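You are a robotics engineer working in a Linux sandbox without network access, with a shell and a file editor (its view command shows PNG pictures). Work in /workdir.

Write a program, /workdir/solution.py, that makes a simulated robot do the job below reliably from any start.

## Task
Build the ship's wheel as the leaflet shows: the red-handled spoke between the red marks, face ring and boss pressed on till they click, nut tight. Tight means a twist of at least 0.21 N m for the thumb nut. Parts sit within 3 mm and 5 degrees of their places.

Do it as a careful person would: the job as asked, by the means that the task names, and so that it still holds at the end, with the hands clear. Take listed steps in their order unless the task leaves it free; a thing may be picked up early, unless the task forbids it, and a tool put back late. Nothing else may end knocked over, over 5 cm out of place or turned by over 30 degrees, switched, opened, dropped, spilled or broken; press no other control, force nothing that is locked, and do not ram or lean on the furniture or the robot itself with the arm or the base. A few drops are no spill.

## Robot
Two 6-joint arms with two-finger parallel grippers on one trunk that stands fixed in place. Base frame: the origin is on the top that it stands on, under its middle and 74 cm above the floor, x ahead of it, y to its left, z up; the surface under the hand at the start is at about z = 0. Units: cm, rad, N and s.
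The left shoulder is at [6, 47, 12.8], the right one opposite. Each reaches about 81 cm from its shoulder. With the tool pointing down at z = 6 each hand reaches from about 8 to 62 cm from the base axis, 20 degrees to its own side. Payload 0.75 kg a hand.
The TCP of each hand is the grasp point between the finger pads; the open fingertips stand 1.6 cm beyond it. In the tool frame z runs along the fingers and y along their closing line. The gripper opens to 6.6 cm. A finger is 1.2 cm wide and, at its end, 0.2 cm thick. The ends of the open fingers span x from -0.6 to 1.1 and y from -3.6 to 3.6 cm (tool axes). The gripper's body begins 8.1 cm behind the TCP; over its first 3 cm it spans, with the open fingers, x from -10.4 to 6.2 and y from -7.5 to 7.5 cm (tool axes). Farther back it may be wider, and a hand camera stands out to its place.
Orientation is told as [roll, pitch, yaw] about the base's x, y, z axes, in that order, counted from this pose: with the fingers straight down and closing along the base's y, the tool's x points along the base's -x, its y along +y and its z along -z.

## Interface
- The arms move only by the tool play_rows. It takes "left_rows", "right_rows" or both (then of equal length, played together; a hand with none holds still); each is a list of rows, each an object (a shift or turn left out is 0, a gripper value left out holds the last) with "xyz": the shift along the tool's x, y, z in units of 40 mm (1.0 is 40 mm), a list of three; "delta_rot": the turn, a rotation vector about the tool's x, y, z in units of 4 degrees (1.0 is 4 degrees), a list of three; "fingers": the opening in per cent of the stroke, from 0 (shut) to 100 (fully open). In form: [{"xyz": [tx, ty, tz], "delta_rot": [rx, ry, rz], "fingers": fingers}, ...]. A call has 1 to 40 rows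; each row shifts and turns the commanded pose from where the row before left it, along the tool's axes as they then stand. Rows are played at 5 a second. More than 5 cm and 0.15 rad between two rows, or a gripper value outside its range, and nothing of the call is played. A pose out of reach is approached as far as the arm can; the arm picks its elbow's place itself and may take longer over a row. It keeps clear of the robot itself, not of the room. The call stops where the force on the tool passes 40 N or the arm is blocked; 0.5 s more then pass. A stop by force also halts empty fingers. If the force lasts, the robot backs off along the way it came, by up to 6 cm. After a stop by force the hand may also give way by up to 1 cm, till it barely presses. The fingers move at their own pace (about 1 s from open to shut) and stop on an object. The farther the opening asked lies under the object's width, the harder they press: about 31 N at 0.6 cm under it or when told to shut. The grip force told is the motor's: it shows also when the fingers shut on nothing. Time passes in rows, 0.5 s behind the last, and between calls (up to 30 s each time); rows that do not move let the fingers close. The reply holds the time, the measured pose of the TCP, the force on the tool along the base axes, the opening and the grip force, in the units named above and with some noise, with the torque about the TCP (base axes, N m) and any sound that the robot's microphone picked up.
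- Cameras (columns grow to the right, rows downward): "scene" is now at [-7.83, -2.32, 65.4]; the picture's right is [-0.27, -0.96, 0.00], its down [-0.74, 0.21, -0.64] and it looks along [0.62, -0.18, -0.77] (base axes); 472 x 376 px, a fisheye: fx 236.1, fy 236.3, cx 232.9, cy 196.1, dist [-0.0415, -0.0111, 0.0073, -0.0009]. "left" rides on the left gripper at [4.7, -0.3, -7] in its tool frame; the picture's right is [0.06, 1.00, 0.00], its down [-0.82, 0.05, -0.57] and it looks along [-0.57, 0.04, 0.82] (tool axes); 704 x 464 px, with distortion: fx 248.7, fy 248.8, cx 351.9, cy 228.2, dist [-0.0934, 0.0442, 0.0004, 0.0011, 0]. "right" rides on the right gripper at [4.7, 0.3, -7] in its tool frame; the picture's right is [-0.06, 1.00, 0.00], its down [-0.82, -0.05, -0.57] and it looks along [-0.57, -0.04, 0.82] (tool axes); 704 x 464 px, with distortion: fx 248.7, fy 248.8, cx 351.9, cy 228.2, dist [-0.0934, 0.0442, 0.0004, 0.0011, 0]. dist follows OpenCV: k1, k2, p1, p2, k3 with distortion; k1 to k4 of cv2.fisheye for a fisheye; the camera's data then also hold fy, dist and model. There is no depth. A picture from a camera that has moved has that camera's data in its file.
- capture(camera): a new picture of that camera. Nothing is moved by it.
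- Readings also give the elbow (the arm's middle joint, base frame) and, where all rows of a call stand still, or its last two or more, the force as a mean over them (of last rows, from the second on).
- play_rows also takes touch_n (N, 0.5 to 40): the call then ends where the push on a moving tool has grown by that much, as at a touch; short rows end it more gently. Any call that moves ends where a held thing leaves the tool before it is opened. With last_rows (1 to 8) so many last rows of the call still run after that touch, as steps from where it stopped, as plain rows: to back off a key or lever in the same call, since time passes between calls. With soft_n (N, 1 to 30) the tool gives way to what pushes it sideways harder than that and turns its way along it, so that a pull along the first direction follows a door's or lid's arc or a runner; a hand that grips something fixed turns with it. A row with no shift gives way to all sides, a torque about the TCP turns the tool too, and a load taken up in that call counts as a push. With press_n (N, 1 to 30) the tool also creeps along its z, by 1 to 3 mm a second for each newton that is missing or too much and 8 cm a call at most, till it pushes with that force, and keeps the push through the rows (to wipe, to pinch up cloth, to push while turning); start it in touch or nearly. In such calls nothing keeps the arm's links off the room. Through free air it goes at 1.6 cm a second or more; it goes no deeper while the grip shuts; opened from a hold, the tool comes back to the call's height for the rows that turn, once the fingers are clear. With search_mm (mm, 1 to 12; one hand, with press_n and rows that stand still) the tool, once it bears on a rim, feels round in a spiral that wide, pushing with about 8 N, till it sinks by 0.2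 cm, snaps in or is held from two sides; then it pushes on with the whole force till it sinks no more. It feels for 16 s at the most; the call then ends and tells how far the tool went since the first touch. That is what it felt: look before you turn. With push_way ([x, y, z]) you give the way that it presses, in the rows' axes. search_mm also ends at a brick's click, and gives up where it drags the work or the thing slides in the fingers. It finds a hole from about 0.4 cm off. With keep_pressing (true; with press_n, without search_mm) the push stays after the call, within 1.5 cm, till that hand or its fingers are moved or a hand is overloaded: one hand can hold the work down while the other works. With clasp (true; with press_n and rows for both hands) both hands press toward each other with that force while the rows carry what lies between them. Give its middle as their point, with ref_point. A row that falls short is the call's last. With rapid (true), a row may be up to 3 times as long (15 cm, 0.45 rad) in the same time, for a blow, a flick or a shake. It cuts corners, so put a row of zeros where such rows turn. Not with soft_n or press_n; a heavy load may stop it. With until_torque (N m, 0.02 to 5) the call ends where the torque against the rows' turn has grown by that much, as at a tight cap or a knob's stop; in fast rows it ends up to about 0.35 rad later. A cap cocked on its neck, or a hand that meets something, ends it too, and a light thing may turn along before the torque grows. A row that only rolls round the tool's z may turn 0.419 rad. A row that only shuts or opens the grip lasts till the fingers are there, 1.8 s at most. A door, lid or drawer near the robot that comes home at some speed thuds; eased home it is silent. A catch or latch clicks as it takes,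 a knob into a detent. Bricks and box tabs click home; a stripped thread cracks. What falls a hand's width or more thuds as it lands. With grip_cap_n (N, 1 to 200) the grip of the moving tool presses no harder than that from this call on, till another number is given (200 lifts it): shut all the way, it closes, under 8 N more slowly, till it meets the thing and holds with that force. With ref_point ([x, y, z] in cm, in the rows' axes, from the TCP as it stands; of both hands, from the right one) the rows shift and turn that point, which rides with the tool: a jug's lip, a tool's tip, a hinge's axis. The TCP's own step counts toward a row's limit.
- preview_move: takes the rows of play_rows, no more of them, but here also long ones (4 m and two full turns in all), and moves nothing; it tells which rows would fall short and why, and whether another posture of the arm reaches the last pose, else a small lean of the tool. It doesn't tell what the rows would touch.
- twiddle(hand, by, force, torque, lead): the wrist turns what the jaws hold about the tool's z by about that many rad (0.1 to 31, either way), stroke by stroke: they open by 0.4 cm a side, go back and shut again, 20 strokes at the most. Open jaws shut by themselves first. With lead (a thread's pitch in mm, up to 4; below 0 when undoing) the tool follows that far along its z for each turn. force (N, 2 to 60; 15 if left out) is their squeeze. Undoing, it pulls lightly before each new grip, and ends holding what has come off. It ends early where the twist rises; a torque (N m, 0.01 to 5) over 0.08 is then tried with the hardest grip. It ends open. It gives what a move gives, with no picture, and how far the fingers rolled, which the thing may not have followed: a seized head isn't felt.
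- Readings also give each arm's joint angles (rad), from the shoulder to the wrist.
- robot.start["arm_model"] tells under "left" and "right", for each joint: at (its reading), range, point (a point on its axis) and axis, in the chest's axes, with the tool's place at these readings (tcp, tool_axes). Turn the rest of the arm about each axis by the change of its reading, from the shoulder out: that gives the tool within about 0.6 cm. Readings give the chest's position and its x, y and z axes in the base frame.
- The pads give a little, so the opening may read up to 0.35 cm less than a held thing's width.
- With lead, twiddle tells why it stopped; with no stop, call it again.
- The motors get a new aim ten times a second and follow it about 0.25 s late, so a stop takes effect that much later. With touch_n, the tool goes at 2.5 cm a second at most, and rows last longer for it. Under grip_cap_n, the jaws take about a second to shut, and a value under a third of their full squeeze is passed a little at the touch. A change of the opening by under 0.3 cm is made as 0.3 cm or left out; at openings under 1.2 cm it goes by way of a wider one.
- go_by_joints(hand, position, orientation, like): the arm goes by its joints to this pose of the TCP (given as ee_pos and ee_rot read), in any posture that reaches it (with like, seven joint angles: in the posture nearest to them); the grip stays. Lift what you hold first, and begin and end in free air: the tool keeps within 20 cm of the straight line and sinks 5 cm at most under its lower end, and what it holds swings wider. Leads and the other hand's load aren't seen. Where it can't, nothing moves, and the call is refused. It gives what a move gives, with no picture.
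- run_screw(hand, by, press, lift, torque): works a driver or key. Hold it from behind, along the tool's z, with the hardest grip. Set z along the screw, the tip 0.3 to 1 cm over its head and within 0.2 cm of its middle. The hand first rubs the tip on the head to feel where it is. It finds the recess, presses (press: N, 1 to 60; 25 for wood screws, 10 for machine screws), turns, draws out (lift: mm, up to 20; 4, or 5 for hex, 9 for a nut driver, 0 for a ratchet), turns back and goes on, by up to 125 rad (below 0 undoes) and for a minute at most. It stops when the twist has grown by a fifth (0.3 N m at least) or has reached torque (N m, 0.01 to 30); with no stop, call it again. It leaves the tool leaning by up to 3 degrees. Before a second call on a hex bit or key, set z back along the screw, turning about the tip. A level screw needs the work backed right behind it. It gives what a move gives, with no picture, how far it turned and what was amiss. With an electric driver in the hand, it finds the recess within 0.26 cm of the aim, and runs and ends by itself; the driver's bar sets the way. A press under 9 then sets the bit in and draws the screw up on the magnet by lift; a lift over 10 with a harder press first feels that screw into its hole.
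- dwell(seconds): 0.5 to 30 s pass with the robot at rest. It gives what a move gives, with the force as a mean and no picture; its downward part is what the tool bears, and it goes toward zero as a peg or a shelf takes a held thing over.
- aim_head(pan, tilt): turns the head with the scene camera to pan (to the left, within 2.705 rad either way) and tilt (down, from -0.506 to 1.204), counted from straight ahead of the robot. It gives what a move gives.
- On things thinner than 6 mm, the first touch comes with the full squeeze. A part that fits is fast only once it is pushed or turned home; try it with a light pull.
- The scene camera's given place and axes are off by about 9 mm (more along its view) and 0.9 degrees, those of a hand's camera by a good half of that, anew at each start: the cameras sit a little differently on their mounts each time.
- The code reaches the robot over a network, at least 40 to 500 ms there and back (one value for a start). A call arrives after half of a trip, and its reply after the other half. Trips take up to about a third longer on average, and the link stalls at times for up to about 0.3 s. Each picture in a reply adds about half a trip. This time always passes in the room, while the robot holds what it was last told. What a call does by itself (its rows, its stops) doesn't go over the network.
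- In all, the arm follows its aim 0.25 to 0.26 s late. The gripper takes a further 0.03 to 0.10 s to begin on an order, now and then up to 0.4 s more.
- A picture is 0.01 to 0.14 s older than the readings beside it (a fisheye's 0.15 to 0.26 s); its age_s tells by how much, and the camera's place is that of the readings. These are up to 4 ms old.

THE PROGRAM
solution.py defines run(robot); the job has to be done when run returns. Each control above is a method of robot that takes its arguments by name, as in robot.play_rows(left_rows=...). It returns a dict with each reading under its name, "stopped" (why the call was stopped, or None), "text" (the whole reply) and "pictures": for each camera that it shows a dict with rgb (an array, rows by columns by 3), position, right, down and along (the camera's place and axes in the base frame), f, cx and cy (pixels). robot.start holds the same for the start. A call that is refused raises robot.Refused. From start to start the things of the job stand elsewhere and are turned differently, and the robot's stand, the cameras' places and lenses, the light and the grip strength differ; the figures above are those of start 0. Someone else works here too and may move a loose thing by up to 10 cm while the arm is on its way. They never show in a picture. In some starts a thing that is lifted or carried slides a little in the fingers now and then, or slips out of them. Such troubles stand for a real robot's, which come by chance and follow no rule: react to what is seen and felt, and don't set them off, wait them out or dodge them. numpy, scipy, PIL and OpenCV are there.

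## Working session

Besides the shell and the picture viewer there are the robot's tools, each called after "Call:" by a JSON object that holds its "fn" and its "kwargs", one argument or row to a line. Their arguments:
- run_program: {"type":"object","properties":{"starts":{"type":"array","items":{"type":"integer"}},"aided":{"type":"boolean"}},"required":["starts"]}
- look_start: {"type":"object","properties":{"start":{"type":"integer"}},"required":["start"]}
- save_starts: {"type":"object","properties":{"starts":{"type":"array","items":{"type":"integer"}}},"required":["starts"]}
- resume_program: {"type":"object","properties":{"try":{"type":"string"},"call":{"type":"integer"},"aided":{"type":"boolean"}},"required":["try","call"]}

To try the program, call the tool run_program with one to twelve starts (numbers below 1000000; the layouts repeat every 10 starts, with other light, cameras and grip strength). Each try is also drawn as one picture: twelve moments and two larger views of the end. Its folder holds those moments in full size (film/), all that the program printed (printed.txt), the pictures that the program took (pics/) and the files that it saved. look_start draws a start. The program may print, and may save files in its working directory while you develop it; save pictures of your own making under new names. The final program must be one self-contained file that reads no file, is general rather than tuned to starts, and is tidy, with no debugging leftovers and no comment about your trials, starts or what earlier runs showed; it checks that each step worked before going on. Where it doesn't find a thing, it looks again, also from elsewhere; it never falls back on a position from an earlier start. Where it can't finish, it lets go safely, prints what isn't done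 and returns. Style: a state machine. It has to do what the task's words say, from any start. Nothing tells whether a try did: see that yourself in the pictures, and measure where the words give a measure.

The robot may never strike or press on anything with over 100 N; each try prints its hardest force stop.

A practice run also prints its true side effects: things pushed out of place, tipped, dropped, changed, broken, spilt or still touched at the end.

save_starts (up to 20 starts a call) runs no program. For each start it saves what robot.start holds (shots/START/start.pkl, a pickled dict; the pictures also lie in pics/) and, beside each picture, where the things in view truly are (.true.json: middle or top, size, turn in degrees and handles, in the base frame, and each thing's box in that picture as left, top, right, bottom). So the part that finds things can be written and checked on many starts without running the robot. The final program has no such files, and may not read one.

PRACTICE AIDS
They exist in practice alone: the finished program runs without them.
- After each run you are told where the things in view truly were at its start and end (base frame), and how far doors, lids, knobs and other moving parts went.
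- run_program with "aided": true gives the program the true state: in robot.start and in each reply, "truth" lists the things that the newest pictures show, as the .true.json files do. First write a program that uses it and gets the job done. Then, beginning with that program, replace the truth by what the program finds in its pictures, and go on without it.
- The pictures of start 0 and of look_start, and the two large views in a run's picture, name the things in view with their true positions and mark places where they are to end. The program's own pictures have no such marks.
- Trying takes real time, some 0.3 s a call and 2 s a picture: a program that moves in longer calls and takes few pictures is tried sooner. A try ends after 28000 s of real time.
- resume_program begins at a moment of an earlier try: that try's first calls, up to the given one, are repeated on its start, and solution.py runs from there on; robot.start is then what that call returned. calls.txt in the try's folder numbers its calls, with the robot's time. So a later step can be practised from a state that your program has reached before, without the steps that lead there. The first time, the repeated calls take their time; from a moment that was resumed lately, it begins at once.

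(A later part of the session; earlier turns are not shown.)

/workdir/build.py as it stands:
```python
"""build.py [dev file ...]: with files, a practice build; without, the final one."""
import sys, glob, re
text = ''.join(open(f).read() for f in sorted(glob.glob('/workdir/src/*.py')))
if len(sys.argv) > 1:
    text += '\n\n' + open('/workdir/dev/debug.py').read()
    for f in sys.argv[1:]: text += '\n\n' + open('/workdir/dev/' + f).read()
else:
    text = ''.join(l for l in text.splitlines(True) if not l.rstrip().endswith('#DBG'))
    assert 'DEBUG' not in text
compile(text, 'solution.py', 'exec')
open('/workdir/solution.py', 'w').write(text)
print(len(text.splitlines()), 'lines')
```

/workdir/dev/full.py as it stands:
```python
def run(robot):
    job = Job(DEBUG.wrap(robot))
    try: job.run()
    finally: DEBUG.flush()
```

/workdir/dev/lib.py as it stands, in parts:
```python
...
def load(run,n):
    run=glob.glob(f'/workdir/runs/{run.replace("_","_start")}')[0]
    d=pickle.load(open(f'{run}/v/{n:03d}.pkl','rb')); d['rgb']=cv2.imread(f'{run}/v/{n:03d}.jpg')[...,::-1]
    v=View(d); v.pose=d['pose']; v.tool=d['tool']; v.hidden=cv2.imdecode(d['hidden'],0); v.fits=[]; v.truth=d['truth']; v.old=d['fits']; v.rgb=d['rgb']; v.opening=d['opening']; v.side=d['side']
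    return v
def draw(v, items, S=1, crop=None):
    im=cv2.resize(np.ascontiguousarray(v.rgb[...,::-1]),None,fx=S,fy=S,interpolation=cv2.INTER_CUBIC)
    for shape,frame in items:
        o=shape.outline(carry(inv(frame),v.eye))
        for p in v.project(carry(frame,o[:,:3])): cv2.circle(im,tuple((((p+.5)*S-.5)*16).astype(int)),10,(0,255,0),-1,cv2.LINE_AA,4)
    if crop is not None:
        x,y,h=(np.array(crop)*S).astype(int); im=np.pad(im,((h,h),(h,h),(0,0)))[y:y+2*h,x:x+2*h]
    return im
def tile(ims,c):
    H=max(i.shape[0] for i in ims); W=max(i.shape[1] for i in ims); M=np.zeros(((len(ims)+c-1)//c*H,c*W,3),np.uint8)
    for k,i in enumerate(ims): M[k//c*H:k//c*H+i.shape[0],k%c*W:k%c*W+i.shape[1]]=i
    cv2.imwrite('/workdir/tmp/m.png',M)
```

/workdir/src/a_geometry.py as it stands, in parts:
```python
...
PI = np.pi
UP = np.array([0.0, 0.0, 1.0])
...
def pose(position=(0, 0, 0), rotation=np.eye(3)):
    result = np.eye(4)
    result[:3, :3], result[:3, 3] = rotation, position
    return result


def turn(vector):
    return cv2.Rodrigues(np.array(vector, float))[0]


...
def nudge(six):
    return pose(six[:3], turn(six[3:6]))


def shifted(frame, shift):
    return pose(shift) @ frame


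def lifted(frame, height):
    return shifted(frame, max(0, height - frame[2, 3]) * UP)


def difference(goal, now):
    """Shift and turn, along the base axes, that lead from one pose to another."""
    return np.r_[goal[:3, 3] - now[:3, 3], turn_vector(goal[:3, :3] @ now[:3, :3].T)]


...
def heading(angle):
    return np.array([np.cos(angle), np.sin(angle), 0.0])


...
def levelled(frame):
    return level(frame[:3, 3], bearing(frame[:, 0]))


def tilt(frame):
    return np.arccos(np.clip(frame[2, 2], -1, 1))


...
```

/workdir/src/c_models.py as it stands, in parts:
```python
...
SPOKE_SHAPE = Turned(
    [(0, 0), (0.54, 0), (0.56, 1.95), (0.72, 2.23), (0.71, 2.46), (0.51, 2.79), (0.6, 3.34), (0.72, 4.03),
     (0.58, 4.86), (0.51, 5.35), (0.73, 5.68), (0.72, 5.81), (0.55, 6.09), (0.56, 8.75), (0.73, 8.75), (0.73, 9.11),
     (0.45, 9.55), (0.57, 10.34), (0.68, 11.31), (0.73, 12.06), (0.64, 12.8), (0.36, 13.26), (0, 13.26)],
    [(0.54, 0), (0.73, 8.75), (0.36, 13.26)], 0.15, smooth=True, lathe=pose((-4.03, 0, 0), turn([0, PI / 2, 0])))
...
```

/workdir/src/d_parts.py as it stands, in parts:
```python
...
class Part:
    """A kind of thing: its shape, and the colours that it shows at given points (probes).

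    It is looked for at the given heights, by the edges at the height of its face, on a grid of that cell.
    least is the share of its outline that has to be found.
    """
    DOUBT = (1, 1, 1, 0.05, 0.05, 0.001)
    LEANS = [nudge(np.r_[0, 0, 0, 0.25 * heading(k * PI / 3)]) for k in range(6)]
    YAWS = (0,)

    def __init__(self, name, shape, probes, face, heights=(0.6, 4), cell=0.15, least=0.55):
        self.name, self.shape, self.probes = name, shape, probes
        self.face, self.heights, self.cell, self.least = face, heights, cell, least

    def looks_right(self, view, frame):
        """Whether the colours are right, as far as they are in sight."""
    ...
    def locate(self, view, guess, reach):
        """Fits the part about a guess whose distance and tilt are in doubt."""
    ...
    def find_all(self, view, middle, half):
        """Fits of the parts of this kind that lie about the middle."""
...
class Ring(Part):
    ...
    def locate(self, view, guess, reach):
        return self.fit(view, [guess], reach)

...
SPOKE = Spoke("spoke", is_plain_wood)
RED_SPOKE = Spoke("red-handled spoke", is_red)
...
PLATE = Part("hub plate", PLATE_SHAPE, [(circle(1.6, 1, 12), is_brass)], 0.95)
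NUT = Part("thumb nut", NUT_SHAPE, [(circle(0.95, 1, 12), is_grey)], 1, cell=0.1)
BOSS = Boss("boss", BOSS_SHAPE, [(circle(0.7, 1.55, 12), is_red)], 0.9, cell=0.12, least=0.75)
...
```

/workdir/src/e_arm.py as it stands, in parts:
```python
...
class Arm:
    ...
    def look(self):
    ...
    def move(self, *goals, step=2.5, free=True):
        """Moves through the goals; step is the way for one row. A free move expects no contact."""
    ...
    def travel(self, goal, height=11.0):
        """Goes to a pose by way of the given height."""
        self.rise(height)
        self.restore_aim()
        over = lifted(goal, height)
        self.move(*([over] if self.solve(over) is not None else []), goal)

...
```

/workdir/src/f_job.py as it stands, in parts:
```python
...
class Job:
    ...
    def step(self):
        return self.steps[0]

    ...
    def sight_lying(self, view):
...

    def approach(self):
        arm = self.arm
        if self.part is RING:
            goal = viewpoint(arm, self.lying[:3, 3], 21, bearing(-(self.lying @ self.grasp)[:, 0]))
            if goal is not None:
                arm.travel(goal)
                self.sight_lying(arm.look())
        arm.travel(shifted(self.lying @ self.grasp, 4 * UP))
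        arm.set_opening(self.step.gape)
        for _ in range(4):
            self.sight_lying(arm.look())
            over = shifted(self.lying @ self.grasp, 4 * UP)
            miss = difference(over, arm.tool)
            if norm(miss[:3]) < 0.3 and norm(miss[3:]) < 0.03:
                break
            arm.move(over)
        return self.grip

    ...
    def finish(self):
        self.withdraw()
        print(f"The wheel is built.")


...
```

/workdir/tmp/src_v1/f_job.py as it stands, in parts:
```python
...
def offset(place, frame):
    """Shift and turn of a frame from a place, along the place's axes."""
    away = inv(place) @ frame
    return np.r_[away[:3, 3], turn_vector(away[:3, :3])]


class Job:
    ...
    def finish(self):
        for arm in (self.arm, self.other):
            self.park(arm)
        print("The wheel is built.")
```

```bash
cd /workdir; export OMP_NUM_THREADS=1 OPENBLAS_NUM_THREADS=1; python3 - <<'E'
def sub(p, *pairs):
    s=open(p).read()
    for a,b in pairs:
        assert s.count(a)==1,(p,a,s.count(a))
        s=s.replace(a,b)
    open(p,'w').write(s)
sub('src/d_parts.py',("LEANS = [nudge(np.r_[0, 0, 0, 0.25 * heading(k * PI / 3)]) for k in range(6)]","LEANS = [pose()] + [pose(rotation=turn(0.25 * heading(k * PI / 3))) for k in range(6)]"))
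sub('src/f_job.py',("""            self.sight_lying(arm.look())
            over =""","""            before = self.lying
            self.sight_lying(arm.look())
            if norm(offset(before, self.lying)[3:5]) > 0.12 and len(self.tried) < 2 * self.step.setbacks + 2:
                return self.plan_grasp
            over ="""),('print(f"The wheel is built.")','print("The wheel is built.")'))
E
grep -n "found\|cand" runs/008_start10/log.txt | head -3 | cut -c1-200; sed -n 14,30p runs/008_start10/log.txt | cut -c1-200
```

```text
13:[24 59 v8] found [(np.float64(0.78), [27.3, 30.6, 2.2]), (np.float64(0.71), [27.3, 30.5, 1.6])] 1.355
27:[51 106 v18] found [(np.float64(0.92), [26.8, 42.3, 1.9]), (np.float64(0.91), [26.8, 42.1, 2.4]), (np.float64(0.86), [26.9, 38.3, 2.4]), (np.float64(0.83), [26.3, 50.2, 1.6]), (np.float64(0.81), [2
38:[72 149 v25] found [(np.float64(0.87), [27.0, 38.3, 2.5]), (np.float64(0.87), [26.4, 49.9, 2.2]), (np.float64(0.85), [26.3, 50.3, 1.4]), (np.float64(0.74), [26.9, 38.4, 1.5]), (np.float64(0.71), [2
[24 59 v8] grasp 0 0
[27 65 v9] hover 0.895 228 [27.385 30.879  2.617] 2.868 [0.075 0.362 0.271 0.002 0.005 0.003]
[29 68 v10] hover 0.86 229 [27.261 30.847  2.762] 2.896 [-0.134 -0.043  0.171 -0.002  0.003  0.002]
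[30 70 v10] down [-0.039  0.012 -0.025 -0.003  0.     0.002]
[30 70 v10] down [-0.039  0.012 -0.025 -0.003  0.     0.002]
[31 72 v10] closed 1.24 33.0 [-0.1  0.7 -0.3  0.1 -0.2  0.2]
[33 74 v11] held 0.83 176 [ 0.4  0.1 -0.4 -0.   0.1  0. ] 1.24
[36 82 v12] high held 0.714 168 [ 0.2  0.1 -0.7  0.1  1.   0.1] wheel 0.845 355 [ 0.1  0.3 -0.2 -0.1 -0.1 -0. ] off [-0.2 -1.2 38.5 -0.2  1.3 -0.1]
[38 84 v13] low held 0.78 168 [-0.   0.1 -0.6  0.1  1.   0.1] wheel 0.82 306 [-0.1  0.   0.1 -0.   0.   0.1] off [ 0.3 -1.3 15.2  0.1  0.2 -0.2]
[40 87 v14] low held 0.737 167 [ 0.4  0.1 -0.8  0.1  1.1  0.1] wheel 0.753 312 [-0.1  0.1 -0.1  0.   0.  -0. ] off [ 0.1  0.9 15.7 -0.1  0.2 -0.1]
[42 89 v15] low held 0.784 167 [ 0.8  0.1 -1.   0.1  1.1  0.2] wheel 0.784 306 [-0.1 -0.1  0.2 -0.   0.  -0. ] off [ 0.1  0.1 13.1 -0.2  0.1 -0.1]
[44 91 v16] seat held 0.778 167 [ 1.5  0.2 -1.7  0.1  1.   0.1] wheel 0.78 246 [-0.  -0.  -0.  -0.  -0.1 -0. ] off [ 1.1  0.3  0.2 -0.2  0.1 -0.1]
[47 96 v17] CHECK 0 0.816 0.769 [ 1.2  0.1  0.8 -0.   0.8 -0.1] [([21.1, -0.9, 3.1], 152.0, 0), ([17.3, -8.0, 2.6], 152.0, 90)]
[51 106 v18] found [(np.float64(0.92), [26.8, 42.3, 1.9]), (np.float64(0.91), [26.8, 42.1, 2.4]), (np.float64(0.86), [26.9, 38.3, 2.4]), (np.float64(0.83), [26.3, 50.2, 1.6]), (np.float64(0.81), [26.4
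[51 106 v18] grasp 0 0
[54 114 v19] hover 0.886 229 [26.844 42.182  2.611] 2.863 [ 0.113 -0.09   0.516  0.003  0.006  0.002]
[55 117 v19] down [-0.065  0.047 -0.03   0.001  0.005 -0.   ]
```

```bash
cd /workdir; export OMP_NUM_THREADS=1 OPENBLAS_NUM_THREADS=1; cat > tmp/t1.py <<'E'
exec(open('/workdir/dev/lib.py').read())
for run,n,parts,mid in (('008_10',8,(SPOKE,RED_SPOKE,BOSS,NUT,PLATE),(31,36,2)),('008_10',25,(SPOKE,RED_SPOKE),(31,36,2))):
    v=load(run,n)
    for part in parts:
        t=time.time(); fits=part.find_all(v,mid,20)
        print(run,part.name,[(round(float(f.quality),2),f.count,f.pose[:3,3].round(1).tolist(),round(float(tilt(f.pose)),2)) for f in fits],round(time.time()-t,2))
ims=[]
for n in (9,10,19,26):
    v=load('008_10',n); old=v.old[-1][1]; f=SPOKE.locate(v,levelled(old),24); print(n,old[:3,3],f.quality,f.pose[:3,3],tilt(f.pose))
    ims.append(draw(v,[(SPOKE_SHAPE,f.pose)],2,(352,170,170)))
tile(ims[::2],2)
E
python3 tmp/t1.py
```

```text
008_10 spoke [(0.9, 231, [26.8, 38.4, 1.8], 0.13), (0.84, 232, [26.7, 42.3, 1.8], 0.04), (0.85, 214, [26.4, 49.9, 2.1], 0.0), (0.73, 231, [27.5, 34.4, -0.5], 0.01)] 3.86
008_10 red-handled spoke [(0.76, 230, [27.2, 30.6, 1.8], 0.04)] 3.04
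008_10 boss [] 0.7
008_10 thumb nut [] 1.62
008_10 hub plate [] 3.17
008_10 spoke [(0.9, 231, [26.8, 38.4, 1.9], 0.14), (0.83, 212, [26.3, 50.1, 1.6], 0.02), (0.74, 231, [27.1, 34.5, 2.2], 0.02)] 4.08
008_10 red-handled spoke [] 1.0
9 [27.39 30.88  2.62] 0.8528138528138528 [27.42 30.89  2.52] 0.0121192038717926
10 [27.26 30.85  2.76] 0.8755364806866953 [27.3  30.85  2.64] 0.016325192724087192
19 [26.84 42.18  2.61] 0.8831168831168831 [26.88 42.19  2.52] 0.011120598783069894
26 [27.   38.4   2.63] 0.8454935622317596 [27.04 38.41  2.52] 0.01178611441814251
```

View /workdir/tmp/m.png

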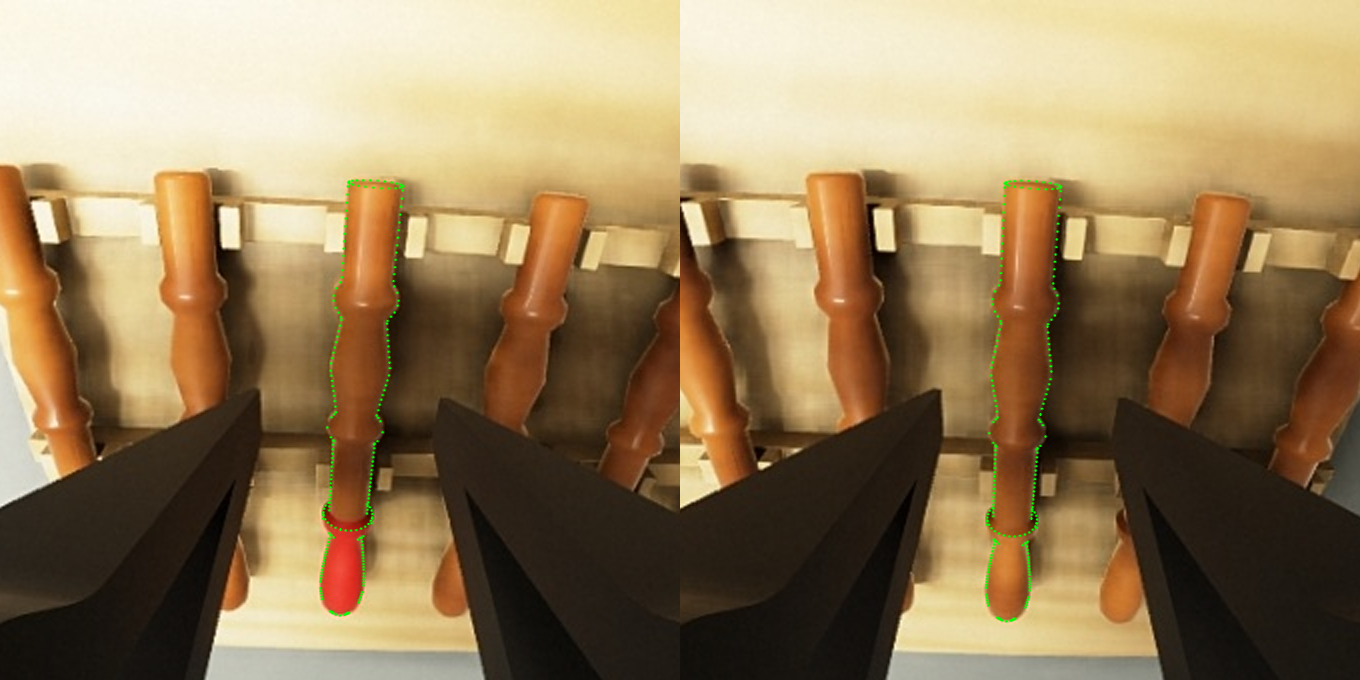

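```bash
cd /workdir; cat > dev/sub.py <<'E'
def sub(p, *pairs):
    p='/workdir/'+p; s=open(p).read()
    for a,b in pairs:
        assert s.count(a)==1,(p,a,s.count(a))
        s=s.replace(a,b)
    open(p,'w').write(s)
E
python3 - <<'E'
exec(open('/workdir/dev/sub.py').read())
sub('src/f_job.py',("""        arm.travel(shifted(self.lying @ self.grasp, 4 * UP))
""","""        arm.travel(self.over_grasp())
"""),("""            over = shifted(self.lying @ self.grasp, 4 * UP)
            miss = difference(over, arm.tool)
            if norm(miss[:3]) < 0.3 and norm(miss[3:]) < 0.03:
                break
            arm.move(over)
""","""            miss = difference(self.over_grasp(), arm.tool)
            if norm(miss[:2]) < 0.3 and abs(miss[2]) < 1 and norm(miss[3:]) < 0.04:
                break
            arm.move(self.over_grasp())
"""),("""    def approach(self):
""","""    def over_grasp(self):
        return lifted(shifted(self.lying @ self.grasp, 4 * UP), 7.5)

    def approach(self):
"""))
E
python3 build.py full.py
```

```text
1689 lines
```

Call:
{"fn": "run_program", "kwargs": {
  "starts": [22,23,24,25,26,27],
  "aided": true
}}

```text
start 22: the program ran to its end; ended at 1404 s after 684 calls; force stops 0; side effects: none; picture: runs/014_start22/film.png
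truly, at the start (base frame, cm): wheel back middle [29.7, 1.7, 3.1], turned -31.0 degrees; red handled spoke middle [35.9, 30.9, 2.3], turned -93.0 degrees; spoke middle [35.7, 27.1, 2.3], turned -93.0 degrees; spoke middle [35.5, 23.3, 2.3], turned -93.0 degrees; spoke middle [36.9, 49.9, 2.3], turned -93.0 degrees; spoke middle [36.7, 46.1, 2.3], turned -93.0 degrees; spoke middle [36.5, 42.3, 2.3], turned -93.0 degrees; spoke middle [36.3, 38.5, 2.3], turned -93.0 degrees; spoke middle [36.1, 34.7, 2.3], turned -93.0 degrees; hub plate middle [29.5, -29.3, 1.4], turned -76.0 degrees; face ring middle [29.5, -29.3, 2.2], turned -76.0 degrees; thumb nut middle [37.7, -43.3, 1.4], turned -76.0 degrees; red boss middle [29.0, -45.5, 1.8], turned -76.0 degrees; wheel parts board middle [30.5, -33.2, 0.8], turned -76.0 degrees; leaflet middle [60.4, 3.5, 13.3], turned -91.0 degrees; wheel parts board middle [35.6, 36.7, 1.3], turned -93.0 degrees
truly, at the end (base frame, cm): wheel back middle [29.5, 1.8, 3.1], turned -31.0 degrees; red handled spoke middle [33.6, 8.5, 2.6], turned -32.0 degrees; spoke middle [31.5, -5.8, 2.6], turned -166.0 degrees; spoke middle [36.2, -2.2, 2.6], turned -122.0 degrees; spoke middle [37.1, 3.7, 2.6], turned -76.0 degrees; spoke middle [25.5, -4.8, 2.6], turned 149.0 degrees; spoke middle [22.8, 6.0, 2.6], turned 58.0 degrees; spoke middle [21.8, 0.0, 2.6], turned 104.0 degrees; spoke middle [27.6, 9.4, 2.6], turned 14.0 degrees; hub plate middle [29.5, 1.8, 3.9], turned -80.0 degrees; face ring middle [29.5, 1.8, 4.0], turned -121.0 degrees; thumb nut middle [29.5, 1.8, 4.8], turned -76.0 degrees; red boss middle [29.5, 1.8, 6.3], turned -78.0 degrees; wheel parts board middle [30.6, -33.3, 0.8], turned -76.0 degrees; wheel parts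 board middle [35.6, 36.8, 1.3], turned -93.0 degrees
truly, parts that move: left small pail handle turns from 0 (shut) to 266 (open) degrees: -0 at the start, -0 to -0 on the way, -0 at the end
Setback with the spoke: it is not where it was.
Setback with the spoke: a move was stopped: stopped in row 13 (left hand): the arm was blocked (hand on something outside); the commanded pose is now the measured one.
Setback with the spoke: it has left its slot.
Setback with the spoke: it is not where it was.
Setback with the spoke: it has left its slot.
Setback with the spoke: it has left its slot.
Setback with the spoke: it is not where it was.
Setback with the thumb nut: it is not where it was.
The wheel is built.

start 23: the program ran to its end; ended at 1548 s after 752 calls; force stops 2, the hardest at 40 N; side effects: none; picture: runs/014_start23/film.png
truly, at the start (base frame, cm): wheel back middle [24.2, 0.2, 3.1], turned 138.0 degrees; red handled spoke middle [34.7, 27.6, 2.3], turned -81.0 degrees; spoke middle [35.2, 23.8, 2.3], turned -81.0 degrees; spoke middle [35.8, 20.0, 2.3], turned -81.0 degrees; spoke middle [31.8, 46.3, 2.3], turned -81.0 degrees; spoke middle [32.4, 42.6, 2.3], turned -81.0 degrees; spoke middle [33.0, 38.8, 2.3], turned -81.0 degrees; spoke middle [33.5, 35.1, 2.3], turned -81.0 degrees; spoke middle [34.1, 31.3, 2.3], turned -81.0 degrees; hub plate middle [20.1, -49.1, 1.4], turned 93.0 degrees; face ring middle [30.7, -27.6, 2.2], turned 91.0 degrees; thumb nut middle [35.2, -46.1, 1.4], turned -92.0 degrees; red boss middle [26.2, -45.8, 1.8], turned -92.0 degrees; wheel parts board middle [31.1, -34.5, 0.8], turned -92.0 degrees; leaflet middle [61.2, 8.3, 13.3], turned -91.0 degrees; wheel parts board middle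 [33.3, 33.2, 1.3], turned -81.0 degrees
truly, at the end (base frame, cm): wheel back middle [24.2, 0.2, 3.1], turned 138.0 degrees; red handled spoke middle [19.1, -5.7, 2.6], turned 139.0 degrees; spoke middle [18.4, 5.4, 2.6], turned 48.0 degrees; spoke middle [16.4, -0.3, 2.6], turned 94.0 degrees; spoke middle [23.8, 7.9, 2.6], turned 3.0 degrees; spoke middle [30.0, -5.0, 2.6], turned -132.0 degrees; spoke middle [32.0, 0.7, 2.6], turned -87.0 degrees; spoke middle [24.7, -7.8, 2.6], turned -176.0 degrees; spoke middle [29.4, 6.0, 2.6], turned -41.0 degrees; hub plate middle [24.2, 0.1, 3.9], turned 112.0 degrees; face ring middle [24.2, 0.2, 4.0], turned 48.0 degrees; thumb nut middle [24.2, 0.2, 4.8], turned -93.0 degrees; red boss middle [24.2, 0.2, 6.3], turned -173.0 degrees; wheel parts board middle [31.2, -34.5, 0.8], turned -92.0 degrees; wheel parts board middle [33.2, 33.2, 1.3], turned -82.0 degrees; leaflet middle [61.2, 8.3, 13.3], turned -91.0 degrees
truly, parts that move: left small pail handle turns from 0 (shut) to 266 (open) degrees: -0 at the start, -0 to -0 on the way, -0 at the end
Setback with the spoke: it has caught on something.
Setback with the boss: a move was stopped: stopped in row 4 (right hand): the force on the tool passed its limit at 40 N (the readings are from after the stop); the commanded pose is now the measured one.
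Setback with the boss: the right hand can't reach [26.  1.  9.].
Setback with the boss: it doesn't click.
Setback with the boss: a move was stopped: stopped in row 5 (right hand): the force on the tool passed its limit at 40 N (the readings are from after the stop); the commanded pose is now the measured one.
Setback with the boss: it can't be made out in the fingers.
Setback with the boss: it can't be made out in the fingers.
Setback with the boss: it isn't seen in its place.
Setback with the boss: the wheel is not where it was.
Setback with the boss: the wheel is not where it was.
The wheel is built.

start 24: the program ran to its end; ended at 1065 s after 527 calls; force stops 0; side effects: none; picture: runs/014_start24/film.png
truly, at the start (base frame, cm): wheel back middle [25.2, 8.2, 3.1], turned 86.0 degrees; red handled spoke middle [30.3, 31.1, 2.3], turned -90.0 degrees; spoke middle [30.3, 27.3, 2.3], turned -90.0 degrees; spoke middle [30.3, 23.5, 2.3], turned -90.0 degrees; spoke middle [30.4, 50.1, 2.3], turned -90.0 degrees; spoke middle [30.4, 46.3, 2.3], turned -90.0 degrees; spoke middle [30.4, 42.5, 2.3], turned -90.0 degrees; spoke middle [30.3, 38.7, 2.3], turned -90.0 degrees; spoke middle [30.3, 34.9, 2.3], turned -90.0 degrees; hub plate middle [32.1, -21.4, 1.4], turned -82.0 degrees; face ring middle [32.1, -21.4, 2.2], turned -82.0 degrees; thumb nut middle [39.6, -38.9, 1.4], turned 140.0 degrees; red boss middle [32.0, -38.7, 1.8], turned 98.0 degrees; wheel parts board middle [29.8, 36.9, 1.3], turned -90.0 degrees; wheel parts board middle [32.7, -25.3, 0.8], turned -82.0 degrees; leaflet middle [60.3, 5.8, 13.3], turned -93.0 degrees
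truly, at the end (base frame, cm): wheel back middle [24.9, 8.7, 3.1], turned 85.0 degrees; red handled spoke middle [17.2, 9.4, 2.6], turned 84.0 degrees; spoke middle [25.7, 16.5, 2.6], turned -5.0 degrees; spoke middle [30.9, 13.6, 2.6], turned -50.0 degrees; spoke middle [32.6, 7.9, 2.6], turned -95.0 degrees; spoke middle [19.9, 14.6, 2.6], turned 40.0 degrees; spoke middle [29.9, 2.7, 2.6], turned -140.0 degrees; spoke middle [18.9, 3.7, 2.6], turned 130.0 degrees; spoke middle [24.2, 1.0, 2.6], turned 175.0 degrees; hub plate middle [24.9, 8.8, 3.9], turned -88.0 degrees; face ring middle [24.9, 8.7, 4.0], turned -95.0 degrees; thumb nut middle [24.9, 8.7, 4.8], turned 117.0 degrees; red boss middle [24.9, 8.7, 6.3], turned 126.0 degrees; wheel parts board middle [29.8, 36.6, 1.3], turned -90.0 degrees; wheel parts board middle [32.7, -25.3, 0.8], turned -82.0 degrees; leaflet middle [60.3, 5.8, 13.3], turned -93.0 degrees
Setback with the thumb nut: it has caught on something.
Setback with the boss: it has caught on something.
The wheel is built.

start 25: the program ran to its end; ended at 1475 s after 743 calls; force stops 0; side effects: none; picture: runs/014_start25/film.png
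truly, at the start (base frame, cm): wheel back middle [29.9, -0.3, 3.1], turned 161.0 degrees; red handled spoke middle [35.7, 29.0, 2.3], turned -98.0 degrees; spoke middle [35.2, 25.3, 2.3], turned -98.0 degrees; spoke middle [34.7, 21.5, 2.3], turned -98.0 degrees; spoke middle [38.2, 47.9, 2.3], turned -98.0 degrees; spoke middle [37.7, 44.1, 2.3], turned -98.0 degrees; spoke middle [37.2, 40.3, 2.3], turned -98.0 degrees; spoke middle [36.7, 36.6, 2.3], turned -98.0 degrees; spoke middle [36.2, 32.8, 2.3], turned -98.0 degrees; hub plate middle [41.1, -17.8, 1.2], turned 7.0 degrees; face ring middle [28.1, -32.5, 2.2], turned -178.0 degrees; thumb nut middle [34.6, -45.0, 1.4], turned -86.0 degrees; red boss middle [25.6, -45.6, 1.8], turned -86.0 degrees; wheel parts board middle [29.4, -33.8, 0.8], turned -86.0 degrees; wheel parts board middle [35.9, 34.9, 1.3], turned -98.0 degrees; leaflet middle [61.0, 1.5, 13.3], turned -90.0 degrees
truly, at the end (base frame, cm): wheel back middle [29.9, -0.4, 3.1], turned 161.0 degrees; red handled spoke middle [27.4, -7.9, 2.6], turned 162.0 degrees; spoke middle [26.5, 6.6, 2.6], turned 26.0 degrees; spoke middle [22.5, 2.1, 2.6], turned 71.0 degrees; spoke middle [22.8, -3.8, 2.6], turned 116.0 degrees; spoke middle [32.3, 7.1, 2.6], turned -18.0 degrees; spoke middle [36.8, 3.1, 2.6], turned -64.0 degrees; spoke middle [33.3, -7.3, 2.6], turned -154.0 degrees; spoke middle [37.2, -2.8, 2.6], turned -109.0 degrees; hub plate middle [29.9, -0.4, 3.9], turned -101.0 degrees; face ring middle [29.9, -0.4, 4.0], turned 162.0 degrees; thumb nut middle [29.9, -0.4, 4.8], turned -107.0 degrees; red boss middle [29.9, -0.4, 6.3], turned -72.0 degrees; wheel parts board middle [29.3, -33.8, 0.8], turned -86.0 degrees; wheel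 parts board middle [35.9, 34.9, 1.3], turned -98.0 degrees
Setback with the red-handled spoke: it is not where it was.
Setback with the red-handled spoke: it isn't seen in its place.
Setback with the spoke: it is not where it was.
Setback with the spoke: it is not where it was.
Setback with the spoke: it is not where it was.
Setback with the spoke: it has left its slot.
Setback with the spoke: it is not where it was.
Setback with the spoke: it has left its slot.
Setback with the face ring: it has caught on something.
The wheel is built.

start 26: the program ran to its end; ended at 1629 s after 719 calls; force stops 0; side effects: none; picture: runs/014_start26/film.png
truly, at the start (base frame, cm): wheel back middle [34.9, 1.8, 3.1], turned 157.0 degrees; red handled spoke middle [32.9, 30.3, 2.3], turned -89.0 degrees; spoke middle [32.9, 26.5, 2.3], turned -89.0 degrees; spoke middle [33.0, 22.7, 2.3], turned -89.0 degrees; spoke middle [32.7, 49.3, 2.3], turned -89.0 degrees; spoke middle [32.7, 45.5, 2.3], turned -89.0 degrees; spoke middle [32.8, 41.7, 2.3], turned -89.0 degrees; spoke middle [32.8, 37.9, 2.3], turned -89.0 degrees; spoke middle [32.9, 34.1, 2.3], turned -89.0 degrees; hub plate middle [31.0, -31.2, 1.4], turned -94.0 degrees; face ring middle [29.9, -28.4, 2.2], turned 170.0 degrees; thumb nut middle [34.5, -46.9, 1.4], turned -94.0 degrees; red boss middle [25.5, -46.3, 1.8], turned -94.0 degrees; wheel parts board middle [32.3, 36.1, 1.3], turned -89.0 degrees; wheel parts board middle [30.8, -35.1, 0.8], turned -94.0 degrees; leaflet middle [59.5, -1.5, 13.3], turned -90.0 degrees
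truly, at the end (base frame, cm): wheel back middle [34.7, 1.0, 3.1], turned 162.0 degrees; red handled spoke middle [32.3, -6.5, 2.6], turned 163.0 degrees; spoke middle [31.1, 7.8, 2.6], turned 28.0 degrees; spoke middle [27.8, -2.6, 2.6], turned 117.0 degrees; spoke middle [27.2, 3.3, 2.6], turned 73.0 degrees; spoke middle [37.1, 8.4, 2.6], turned -18.0 degrees; spoke middle [42.1, -1.3, 2.6], turned -107.0 degrees; spoke middle [38.3, -5.9, 2.6], turned -152.0 degrees; spoke middle [41.6, 4.5, 2.6], turned -62.0 degrees; hub plate middle [34.7, 1.1, 3.9], turned -81.0 degrees; face ring middle [34.7, 1.0, 4.0], turned 162.0 degrees; thumb nut middle [34.7, 1.0, 4.9], turned -83.0 degrees; red boss middle [34.7, 1.0, 6.3], turned -154.0 degrees; wheel parts board middle [30.8, -35.2, 0.8], turned -94.0 degrees; wheel parts board middle [32.3, 35.4, 1.3], turned -89.0 degrees
truly, parts that move: left small pail handle turns from 0 (shut) to 266 (open) degrees: -0 at the start, -0 to -0 on the way, -0 at the end
Setback with the spoke: it is not where it was.
Setback with the spoke: it is not where it was.
Setback with the spoke: it is not where it was.
Setback with the boss: it isn't seen in its place.
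Setback with the boss: the wheel is not where it was.
The wheel is built.

start 27: the program ran to its end; ended at 1112 s after 549 calls; force stops 0; side effects: none; picture: runs/014_start27/film.png
truly, at the start (base frame, cm): wheel back middle [26.4, 1.5, 3.1], turned -19.0 degrees; red handled spoke middle [27.7, 32.4, 2.3], turned -98.0 degrees; spoke middle [27.2, 28.6, 2.3], turned -98.0 degrees; spoke middle [26.6, 24.9, 2.3], turned -98.0 degrees; spoke middle [30.4, 51.2, 2.3], turned -98.0 degrees; spoke middle [29.9, 47.4, 2.3], turned -98.0 degrees; spoke middle [29.3, 43.7, 2.3], turned -98.0 degrees; spoke middle [28.8, 39.9, 2.3], turned -98.0 degrees; spoke middle [28.3, 36.1, 2.3], turned -98.0 degrees; hub plate middle [23.7, -44.7, 1.4], turned 66.0 degrees; face ring middle [34.3, -27.2, 2.2], turned -87.0 degrees; thumb nut middle [39.7, -42.4, 1.4], turned -87.0 degrees; red boss middle [32.1, -41.2, 1.8], turned -132.0 degrees; wheel parts board middle [34.6, -31.2, 0.8], turned -87.0 degrees; leaflet middle [60.1, 1.2, 13.3], turned -91.0 degrees; wheel parts board middle [28.0, 38.2, 1.3], turned -98.0 degrees
truly, at the end (base frame, cm): wheel back middle [26.4, 1.5, 3.1], turned -19.0 degrees; red handled spoke middle [29.0, 8.9, 2.6], turned -19.0 degrees; spoke middle [23.9, -5.8, 2.6], turned 161.0 degrees; spoke middle [33.8, -1.1, 2.6], turned -109.0 degrees; spoke middle [33.5, 4.9, 2.6], turned -64.0 degrees; spoke middle [29.9, -5.6, 2.6], turned -154.0 degrees; spoke middle [19.3, -1.9, 2.6], turned 116.0 degrees; spoke middle [23.0, 8.6, 2.6], turned 26.0 degrees; spoke middle [19.0, 4.0, 2.6], turned 71.0 degrees; hub plate middle [26.4, 1.5, 3.9], turned 77.0 degrees; face ring middle [26.4, 1.5, 4.0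], turned -19.0 degrees; thumb nut middle [26.4, 1.5, 4.8], turned -124.0 degrees; red boss middle [26.4, 1.5, 6.3], turned -121.0 degrees; wheel parts board middle [28.0, 37.7, 1.3], turned -98.0 degrees; wheel parts board middle [34.6, -31.2, 0.8], turned -87.0 degrees
Setback with the spoke: it is not where it was.
The wheel is built.
```

```bash
cd /workdir; for r in runs/014*; do echo "== $r"; grep -A1 "TROUBLE" $r/log.txt | grep -v "^--" | cut -c1-330 | head -24; tail -1 $r/log.txt | cut -c1-100; done
```

```text
== runs/014_start22
[241 502 v73] !! TROUBLE it is not where it was
[242 502 v73]    truth [([29.7, 1.7, 3.1], -31.0, 0), ([31.6, -6.0, 2.6], -166.0, 90), ([36.3, -2.4, 2.6], -121.0, 90), ([36.9, 49.9, 2.3], -93.0, 90), ([25.6, -4.9, 2.6], 149.0, 90), ([22.9, 5.8, 2.6], 58.0, 90), ([21.9, -0.2, 2.6], 104.0, 90), ([27.7, 9.2, 2.6], 14.0, 90)]
[258 545 v77] !! TROUBLE a move was stopped: stopped in row 13 (left hand): the arm was blocked (hand on something outside); the commanded pose is now the measured one
[259 545 v77]    truth [([29.7, 1.7, 3.1], -31.0, 0), ([31.6, -6.0, 2.6], -166.0, 90), ([36.3, -2.4, 2.6], -121.0, 90), ([36.9, 49.9, 2.3], -93.0, 90), ([25.6, -4.9, 2.6], 149.0, 90), ([22.9, 5.8, 2.6], 58.0, 90), ([21.9, -0.2, 2.6], 104.0, 90), ([27.7, 9.2, 2.6], 14.0, 90)]
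[272 578 v81] !! TROUBLE it has left its slot
[273 578 v81]    truth [([29.7, 1.7, 3.1], -31.0, 0), ([31.6, -6.0, 2.6], -166.0, 90), ([36.3, -2.4, 2.6], -121.0, 90), ([25.6, -4.9, 2.6], 149.0, 90), ([22.9, 5.8, 2.6], 58.0, 90), ([21.9, -0.2, 2.6], 104.0, 90), ([27.7, 9.2, 2.6], 14.0, 90)]
[289 618 v86] !! TROUBLE it is not where it was
[290 618 v86]    truth [([29.7, 1.7, 3.1], -31.0, 0), ([31.6, -6.0, 2.6], -166.0, 90), ([36.3, -2.4, 2.6], -121.0, 90), ([36.9, 49.9, 2.3], -93.0, 90), ([25.6, -4.9, 2.6], 149.0, 90), ([22.9, 5.8, 2.6], 58.0, 90), ([21.9, -0.2, 2.6], 104.0, 90), ([27.7, 9.2, 2.6], 14.0, 90)]
[340 731 v102] !! TROUBLE it has left its slot
[341 731 v102]    truth [([29.7, 1.7, 3.1], -31.0, 0), ([31.6, -6.0, 2.6], -166.0, 90), ([36.3, -2.4, 2.6], -121.0, 90), ([37.2, 3.6, 2.6], -76.0, 90), ([25.6, -4.9, 2.6], 149.0, 90), ([22.9, 5.8, 2.6], 58.0, 90), ([21.9, -0.2, 2.6], 104.0, 90), ([27.7, 9.2, 2.6], 14.0, 90)]
[353 762 v106] !! TROUBLE it has left its slot
[354 762 v106]    truth [([29.7, 1.7, 3.1], -31.0, 0), ([31.6, -6.0, 2.6], -166.0, 90), ([36.3, -2.4, 2.6], -121.0, 90), ([37.2, 3.6, 2.6], -76.0, 90), ([25.6, -4.9, 2.6], 149.0, 90), ([22.9, 5.8, 2.6], 58.0, 90), ([21.9, -0.2, 2.6], 104.0, 90), ([27.7, 9.2, 2.6], 14.0, 90)]
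[387 847 v116] !! TROUBLE it is not where it was
[388 847 v116]    truth [([29.7, 1.7, 3.1], -31.0, 0), ([31.6, -6.0, 2.6], -166.0, 90), ([36.3, -2.4, 2.6], -121.0, 90), ([37.2, 3.6, 2.6], -76.0, 90), ([25.6, -4.9, 2.6], 149.0, 90), ([22.9, 5.8, 2.6], 58.0, 90), ([21.9, -0.2, 2.6], 104.0, 90), ([27.7, 9.2, 2.6], 14.0, 90)]
[506 1066 v152] !! TROUBLE it is not where it was
[507 1066 v152]    truth [([29.7, 1.7, 3.1], -31.0, 0), ([33.5, -39.0, 1.4], -74.0, 0)]
[684 1404 v183]    >> play_rows {'stops so far': 1}
== runs/014_start23
[97 211 v33] !! TROUBLE it has caught on something
[98 211 v33]    truth [([24.2, 0.2, 3.1], 138.0, 0), ([24.7, -7.8, 3.4], -175.0, 83)]
[550 1098 v145] !! TROUBLE a move was stopped: stopped in row 4 (right hand): the force on the tool passed its limit at 40 N (the readings are from after the stop); the commanded pose is now the measured one
[551 1098 v145]    truth [([24.2, 0.2, 3.1], 138.0, 0), ([26.3, -45.8, 1.8], -92.0, 0)]
[588 1178 v154] !! TROUBLE the right hand can't reach [26.  1.  9.]
[589 1178 v154]    truth [([24.2, 0.2, 3.1], 138.0, 0), ([24.3, 0.2, 7.9], -14.0, 1)]
[606 1211 v159] !! TROUBLE it doesn't click
[607 1211 v159]    truth [([24.2, 0.2, 3.1], 138.0, 0), ([24.3, 0.2, 6.3], -76.0, 3)]
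[634 1279 v163] !! TROUBLE a move was stopped: stopped in row 5 (right hand): the force on the tool passed its limit at 40 N (the readings are from after the stop); the commanded pose is now the measured one
[635 1279 v163]    truth [([24.2, 0.2, 3.1], 138.0, 0), ([26.5, -46.1, 1.8], -99.0, 0)]
[664 1347 v170] !! TROUBLE it can't be made out in the fingers
[665 1347 v170]    truth [([24.2, 0.2, 3.1], 138.0, 0), ([24.2, -0.6, 8.2], -81.0, 6)]
[669 1357 v171] !! TROUBLE it can't be made out in the fingers
[670 1357 v171]    truth [([24.2, 0.2, 3.1], 138.0, 0), ([24.7, 0.2, 11.5], 39.0, 6)]
[719 1476 v184] !! TROUBLE it isn't seen in its place
[720 1476 v184]    truth [([24.2, 0.2, 3.1], 138.0, 0), ([24.2, 0.2, 6.3], -173.0, 0)]
[728 1493 v185] !! TROUBLE the wheel is not where it was
[729 1493 v185]    truth [([24.2, 0.2, 3.1], 138.0, 0), ([24.2, 0.2, 6.3], -173.0, 0)]
[738 1511 v186] !! TROUBLE the wheel is not where it was
[739 1511 v186]    truth [([24.2, 0.2, 3.1], 138.0, 0), ([24.2, 0.2, 6.3], -173.0, 0)]
[752 1548 v188]    >> play_rows {'stops so far': '2, the hardest at 40 N'}
== runs/014_start24
[367 760 v106] !! TROUBLE it has caught on something
[368 760 v106]    truth [([25.1, 8.2, 3.1], 86.0, 0), ([25.3, 8.6, 6.6], 134.0, 4)]
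[507 1031 v131] !! TROUBLE it has caught on something
[508 1031 v131]    truth [([24.9, 8.7, 3.1], 85.0, 0), ([25.1, 9.2, 6.9], 128.0, 11)]
[525 1057 v136] == finish boss 1 right
== runs/014_start25
[44 109 v16] !! TROUBLE it is not where it was
[45 109 v16]    truth [([29.9, -0.3, 3.1], 161.0, 0), ([35.7, 29.0, 2.3], -98.0, 90)]
[78 180 v24] !! TROUBLE it isn't seen in its place
[79 180 v24]    truth [([29.9, -0.3, 3.1], 161.0, 0), ([27.4, -7.8, 2.6], 162.0, 90)]
[216 433 v64] !! TROUBLE it is not where it was
[217 433 v64]    truth [([29.9, -0.3, 3.1], 161.0, 0), ([35.2, 25.3, 2.3], -98.0, 90), ([34.7, 21.5, 2.3], -98.0, 90), ([38.2, 47.9, 2.3], -98.0, 90), ([32.3, 7.1, 2.6], -19.0, 90), ([37.0, 3.2, 2.6], -64.0, 90), ([33.4, -7.3, 2.6], -154.0, 90), ([37.2, -2.8, 2.6], -109.0, 90)]
[269 555 v78] !! TROUBLE it is not where it was
[270 555 v78]    truth [([29.9, -0.3, 3.1], 161.0, 0), ([26.5, 6.7, 2.6], 26.0, 90), ([34.7, 21.5, 2.3], -98.0, 90), ([38.2, 47.9, 2.3], -98.0, 90), ([32.3, 7.1, 2.6], -18.0, 90), ([37.0, 3.2, 2.6], -64.0, 90), ([33.4, -7.3, 2.6], -154.0, 90), ([37.2, -2.8, 2.6], -109.0, 90)]
[322 669 v94] !! TROUBLE it is not where it was
[323 669 v94]    truth [([29.9, -0.3, 3.1], 161.0, 0), ([26.5, 6.7, 2.6], 26.0, 90), ([22.5, 2.1, 2.6], 71.0, 90), ([38.2, 47.9, 2.3], -98.0, 90), ([32.3, 7.1, 2.6], -18.0, 90), ([37.0, 3.2, 2.6], -64.0, 90), ([33.4, -7.3, 2.6], -154.0, 90), ([37.2, -2.8, 2.6], -109.0, 90)]
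[337 706 v98] !! TROUBLE it has left its slot
[338 706 v98]    truth [([29.9, -0.3, 3.1], 161.0, 0), ([26.5, 6.7, 2.6], 26.0, 90), ([22.5, 2.1, 2.6], 71.0, 90), ([32.3, 7.1, 2.6], -18.0, 90), ([37.0, 3.2, 2.6], -64.0, 90), ([33.4, -7.3, 2.6], -154.0, 90), ([37.2, -2.8, 2.6], -109.0, 90)]
[388 812 v113] !! TROUBLE it is not where it was
[389 812 v113]    truth [([29.9, -0.3, 3.1], 161.0, 0), ([26.5, 6.7, 2.6], 26.0, 90), ([22.5, 2.1, 2.6], 71.0, 90), ([38.2, 47.9, 2.3], -98.0, 90), ([32.3, 7.1, 2.6], -18.0, 90), ([36.8, 3.1, 2.6], -64.0, 90), ([33.4, -7.2, 2.6], -154.0, 90), ([37.2, -2.8, 2.6], -109.0, 90)]
[403 849 v117] !! TROUBLE it has left its slot
[404 849 v117]    truth [([29.9, -0.3, 3.1], 161.0, 0), ([26.5, 6.7, 2.6], 26.0, 90), ([22.5, 2.1, 2.6], 71.0, 90), ([32.3, 7.1, 2.6], -18.0, 90), ([36.8, 3.1, 2.6], -64.0, 90), ([33.4, -7.2, 2.6], -154.0, 90), ([37.2, -2.8, 2.6], -109.0, 90)]
[496 1037 v150] !! TROUBLE it has caught on something
[497 1037 v150]    truth [([29.9, -0.3, 3.1], 161.0, 0), ([30.2, -0.6, 4.9], 161.0, 0)]
[742 1470 v202] == finish boss 1 right
== runs/014_start26
[215 487 v69] !! TROUBLE it is not where it was
[216 487 v69]    truth [([34.9, 1.8, 3.1], 157.0, 0), ([33.0, 26.0, 2.3], -89.0, 90), ([33.1, 22.2, 2.3], -89.0, 90), ([32.7, 48.8, 2.3], -89.0, 90), ([38.0, 8.9, 2.6], -23.0, 90), ([42.0, -1.3, 2.6], -113.0, 90), ([37.8, -5.5, 2.6], -158.0, 90), ([42.2, 4.7, 2.6], -68.0, 90)]
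[268 621 v85] !! TROUBLE it is not where it was
[269 621 v85]    truth [([34.9, 1.8, 3.1], 157.0, 0), ([32.1, 9.1, 2.6], 21.0, 90), ([33.1, 22.1, 2.3], -89.0, 90), ([32.7, 48.7, 2.3], -89.0, 90), ([38.0, 8.9, 2.6], -23.0, 90), ([42.0, -1.3, 2.6], -113.0, 90), ([37.8, -5.5, 2.6], -158.0, 90), ([42.2, 4.7, 2.6], -68.0, 90)]
[318 746 v99] !! TROUBLE it is not where it was
[319 746 v99]    truth [([34.9, 1.8, 3.1], 157.0, 0), ([32.1, 9.1, 2.6], 21.0, 90), ([33.1, 22.0, 2.3], -89.0, 90), ([27.6, 5.0, 2.6], 66.0, 90), ([38.0, 8.9, 2.6], -23.0, 90), ([42.0, -1.3, 2.6], -113.0, 90), ([37.8, -5.5, 2.6], -158.0, 90), ([42.2, 4.7, 2.6], -68.0, 90)]
[674 1521 v177] !! TROUBLE it isn't seen in its place
[675 1521 v177]    truth [([34.7, 1.5, 3.1], 157.0, 0), ([34.7, 1.5, 6.3], -160.0, 0)]
[702 1584 v183] !! TROUBLE the wheel is not where it was
[703 1584 v183]    truth [([34.8, 1.3, 6.2], 163.0, 1), ([34.8, 1.3, 9.4], -154.0, 1)]
[717 1622 v185] == finish boss 1 right
== runs/014_start27
[216 469 v68] !! TROUBLE it is not where it was
[217 469 v68]    truth [([26.4, 1.5, 3.1], -19.0, 0), ([23.9, -5.8, 2.6], 161.0, 90), ([26.7, 24.6, 2.3], -98.0, 90), ([30.4, 50.9, 2.3], -98.0, 90), ([30.0, -5.6, 2.6], -154.0, 90), ([19.4, -1.9, 2.6], 117.0, 90), ([23.0, 8.6, 2.6], 27.0, 90), ([19.0, 4.0, 2.6], 71.0, 90)]
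[547 1104 v147] == finish boss 1 right
```

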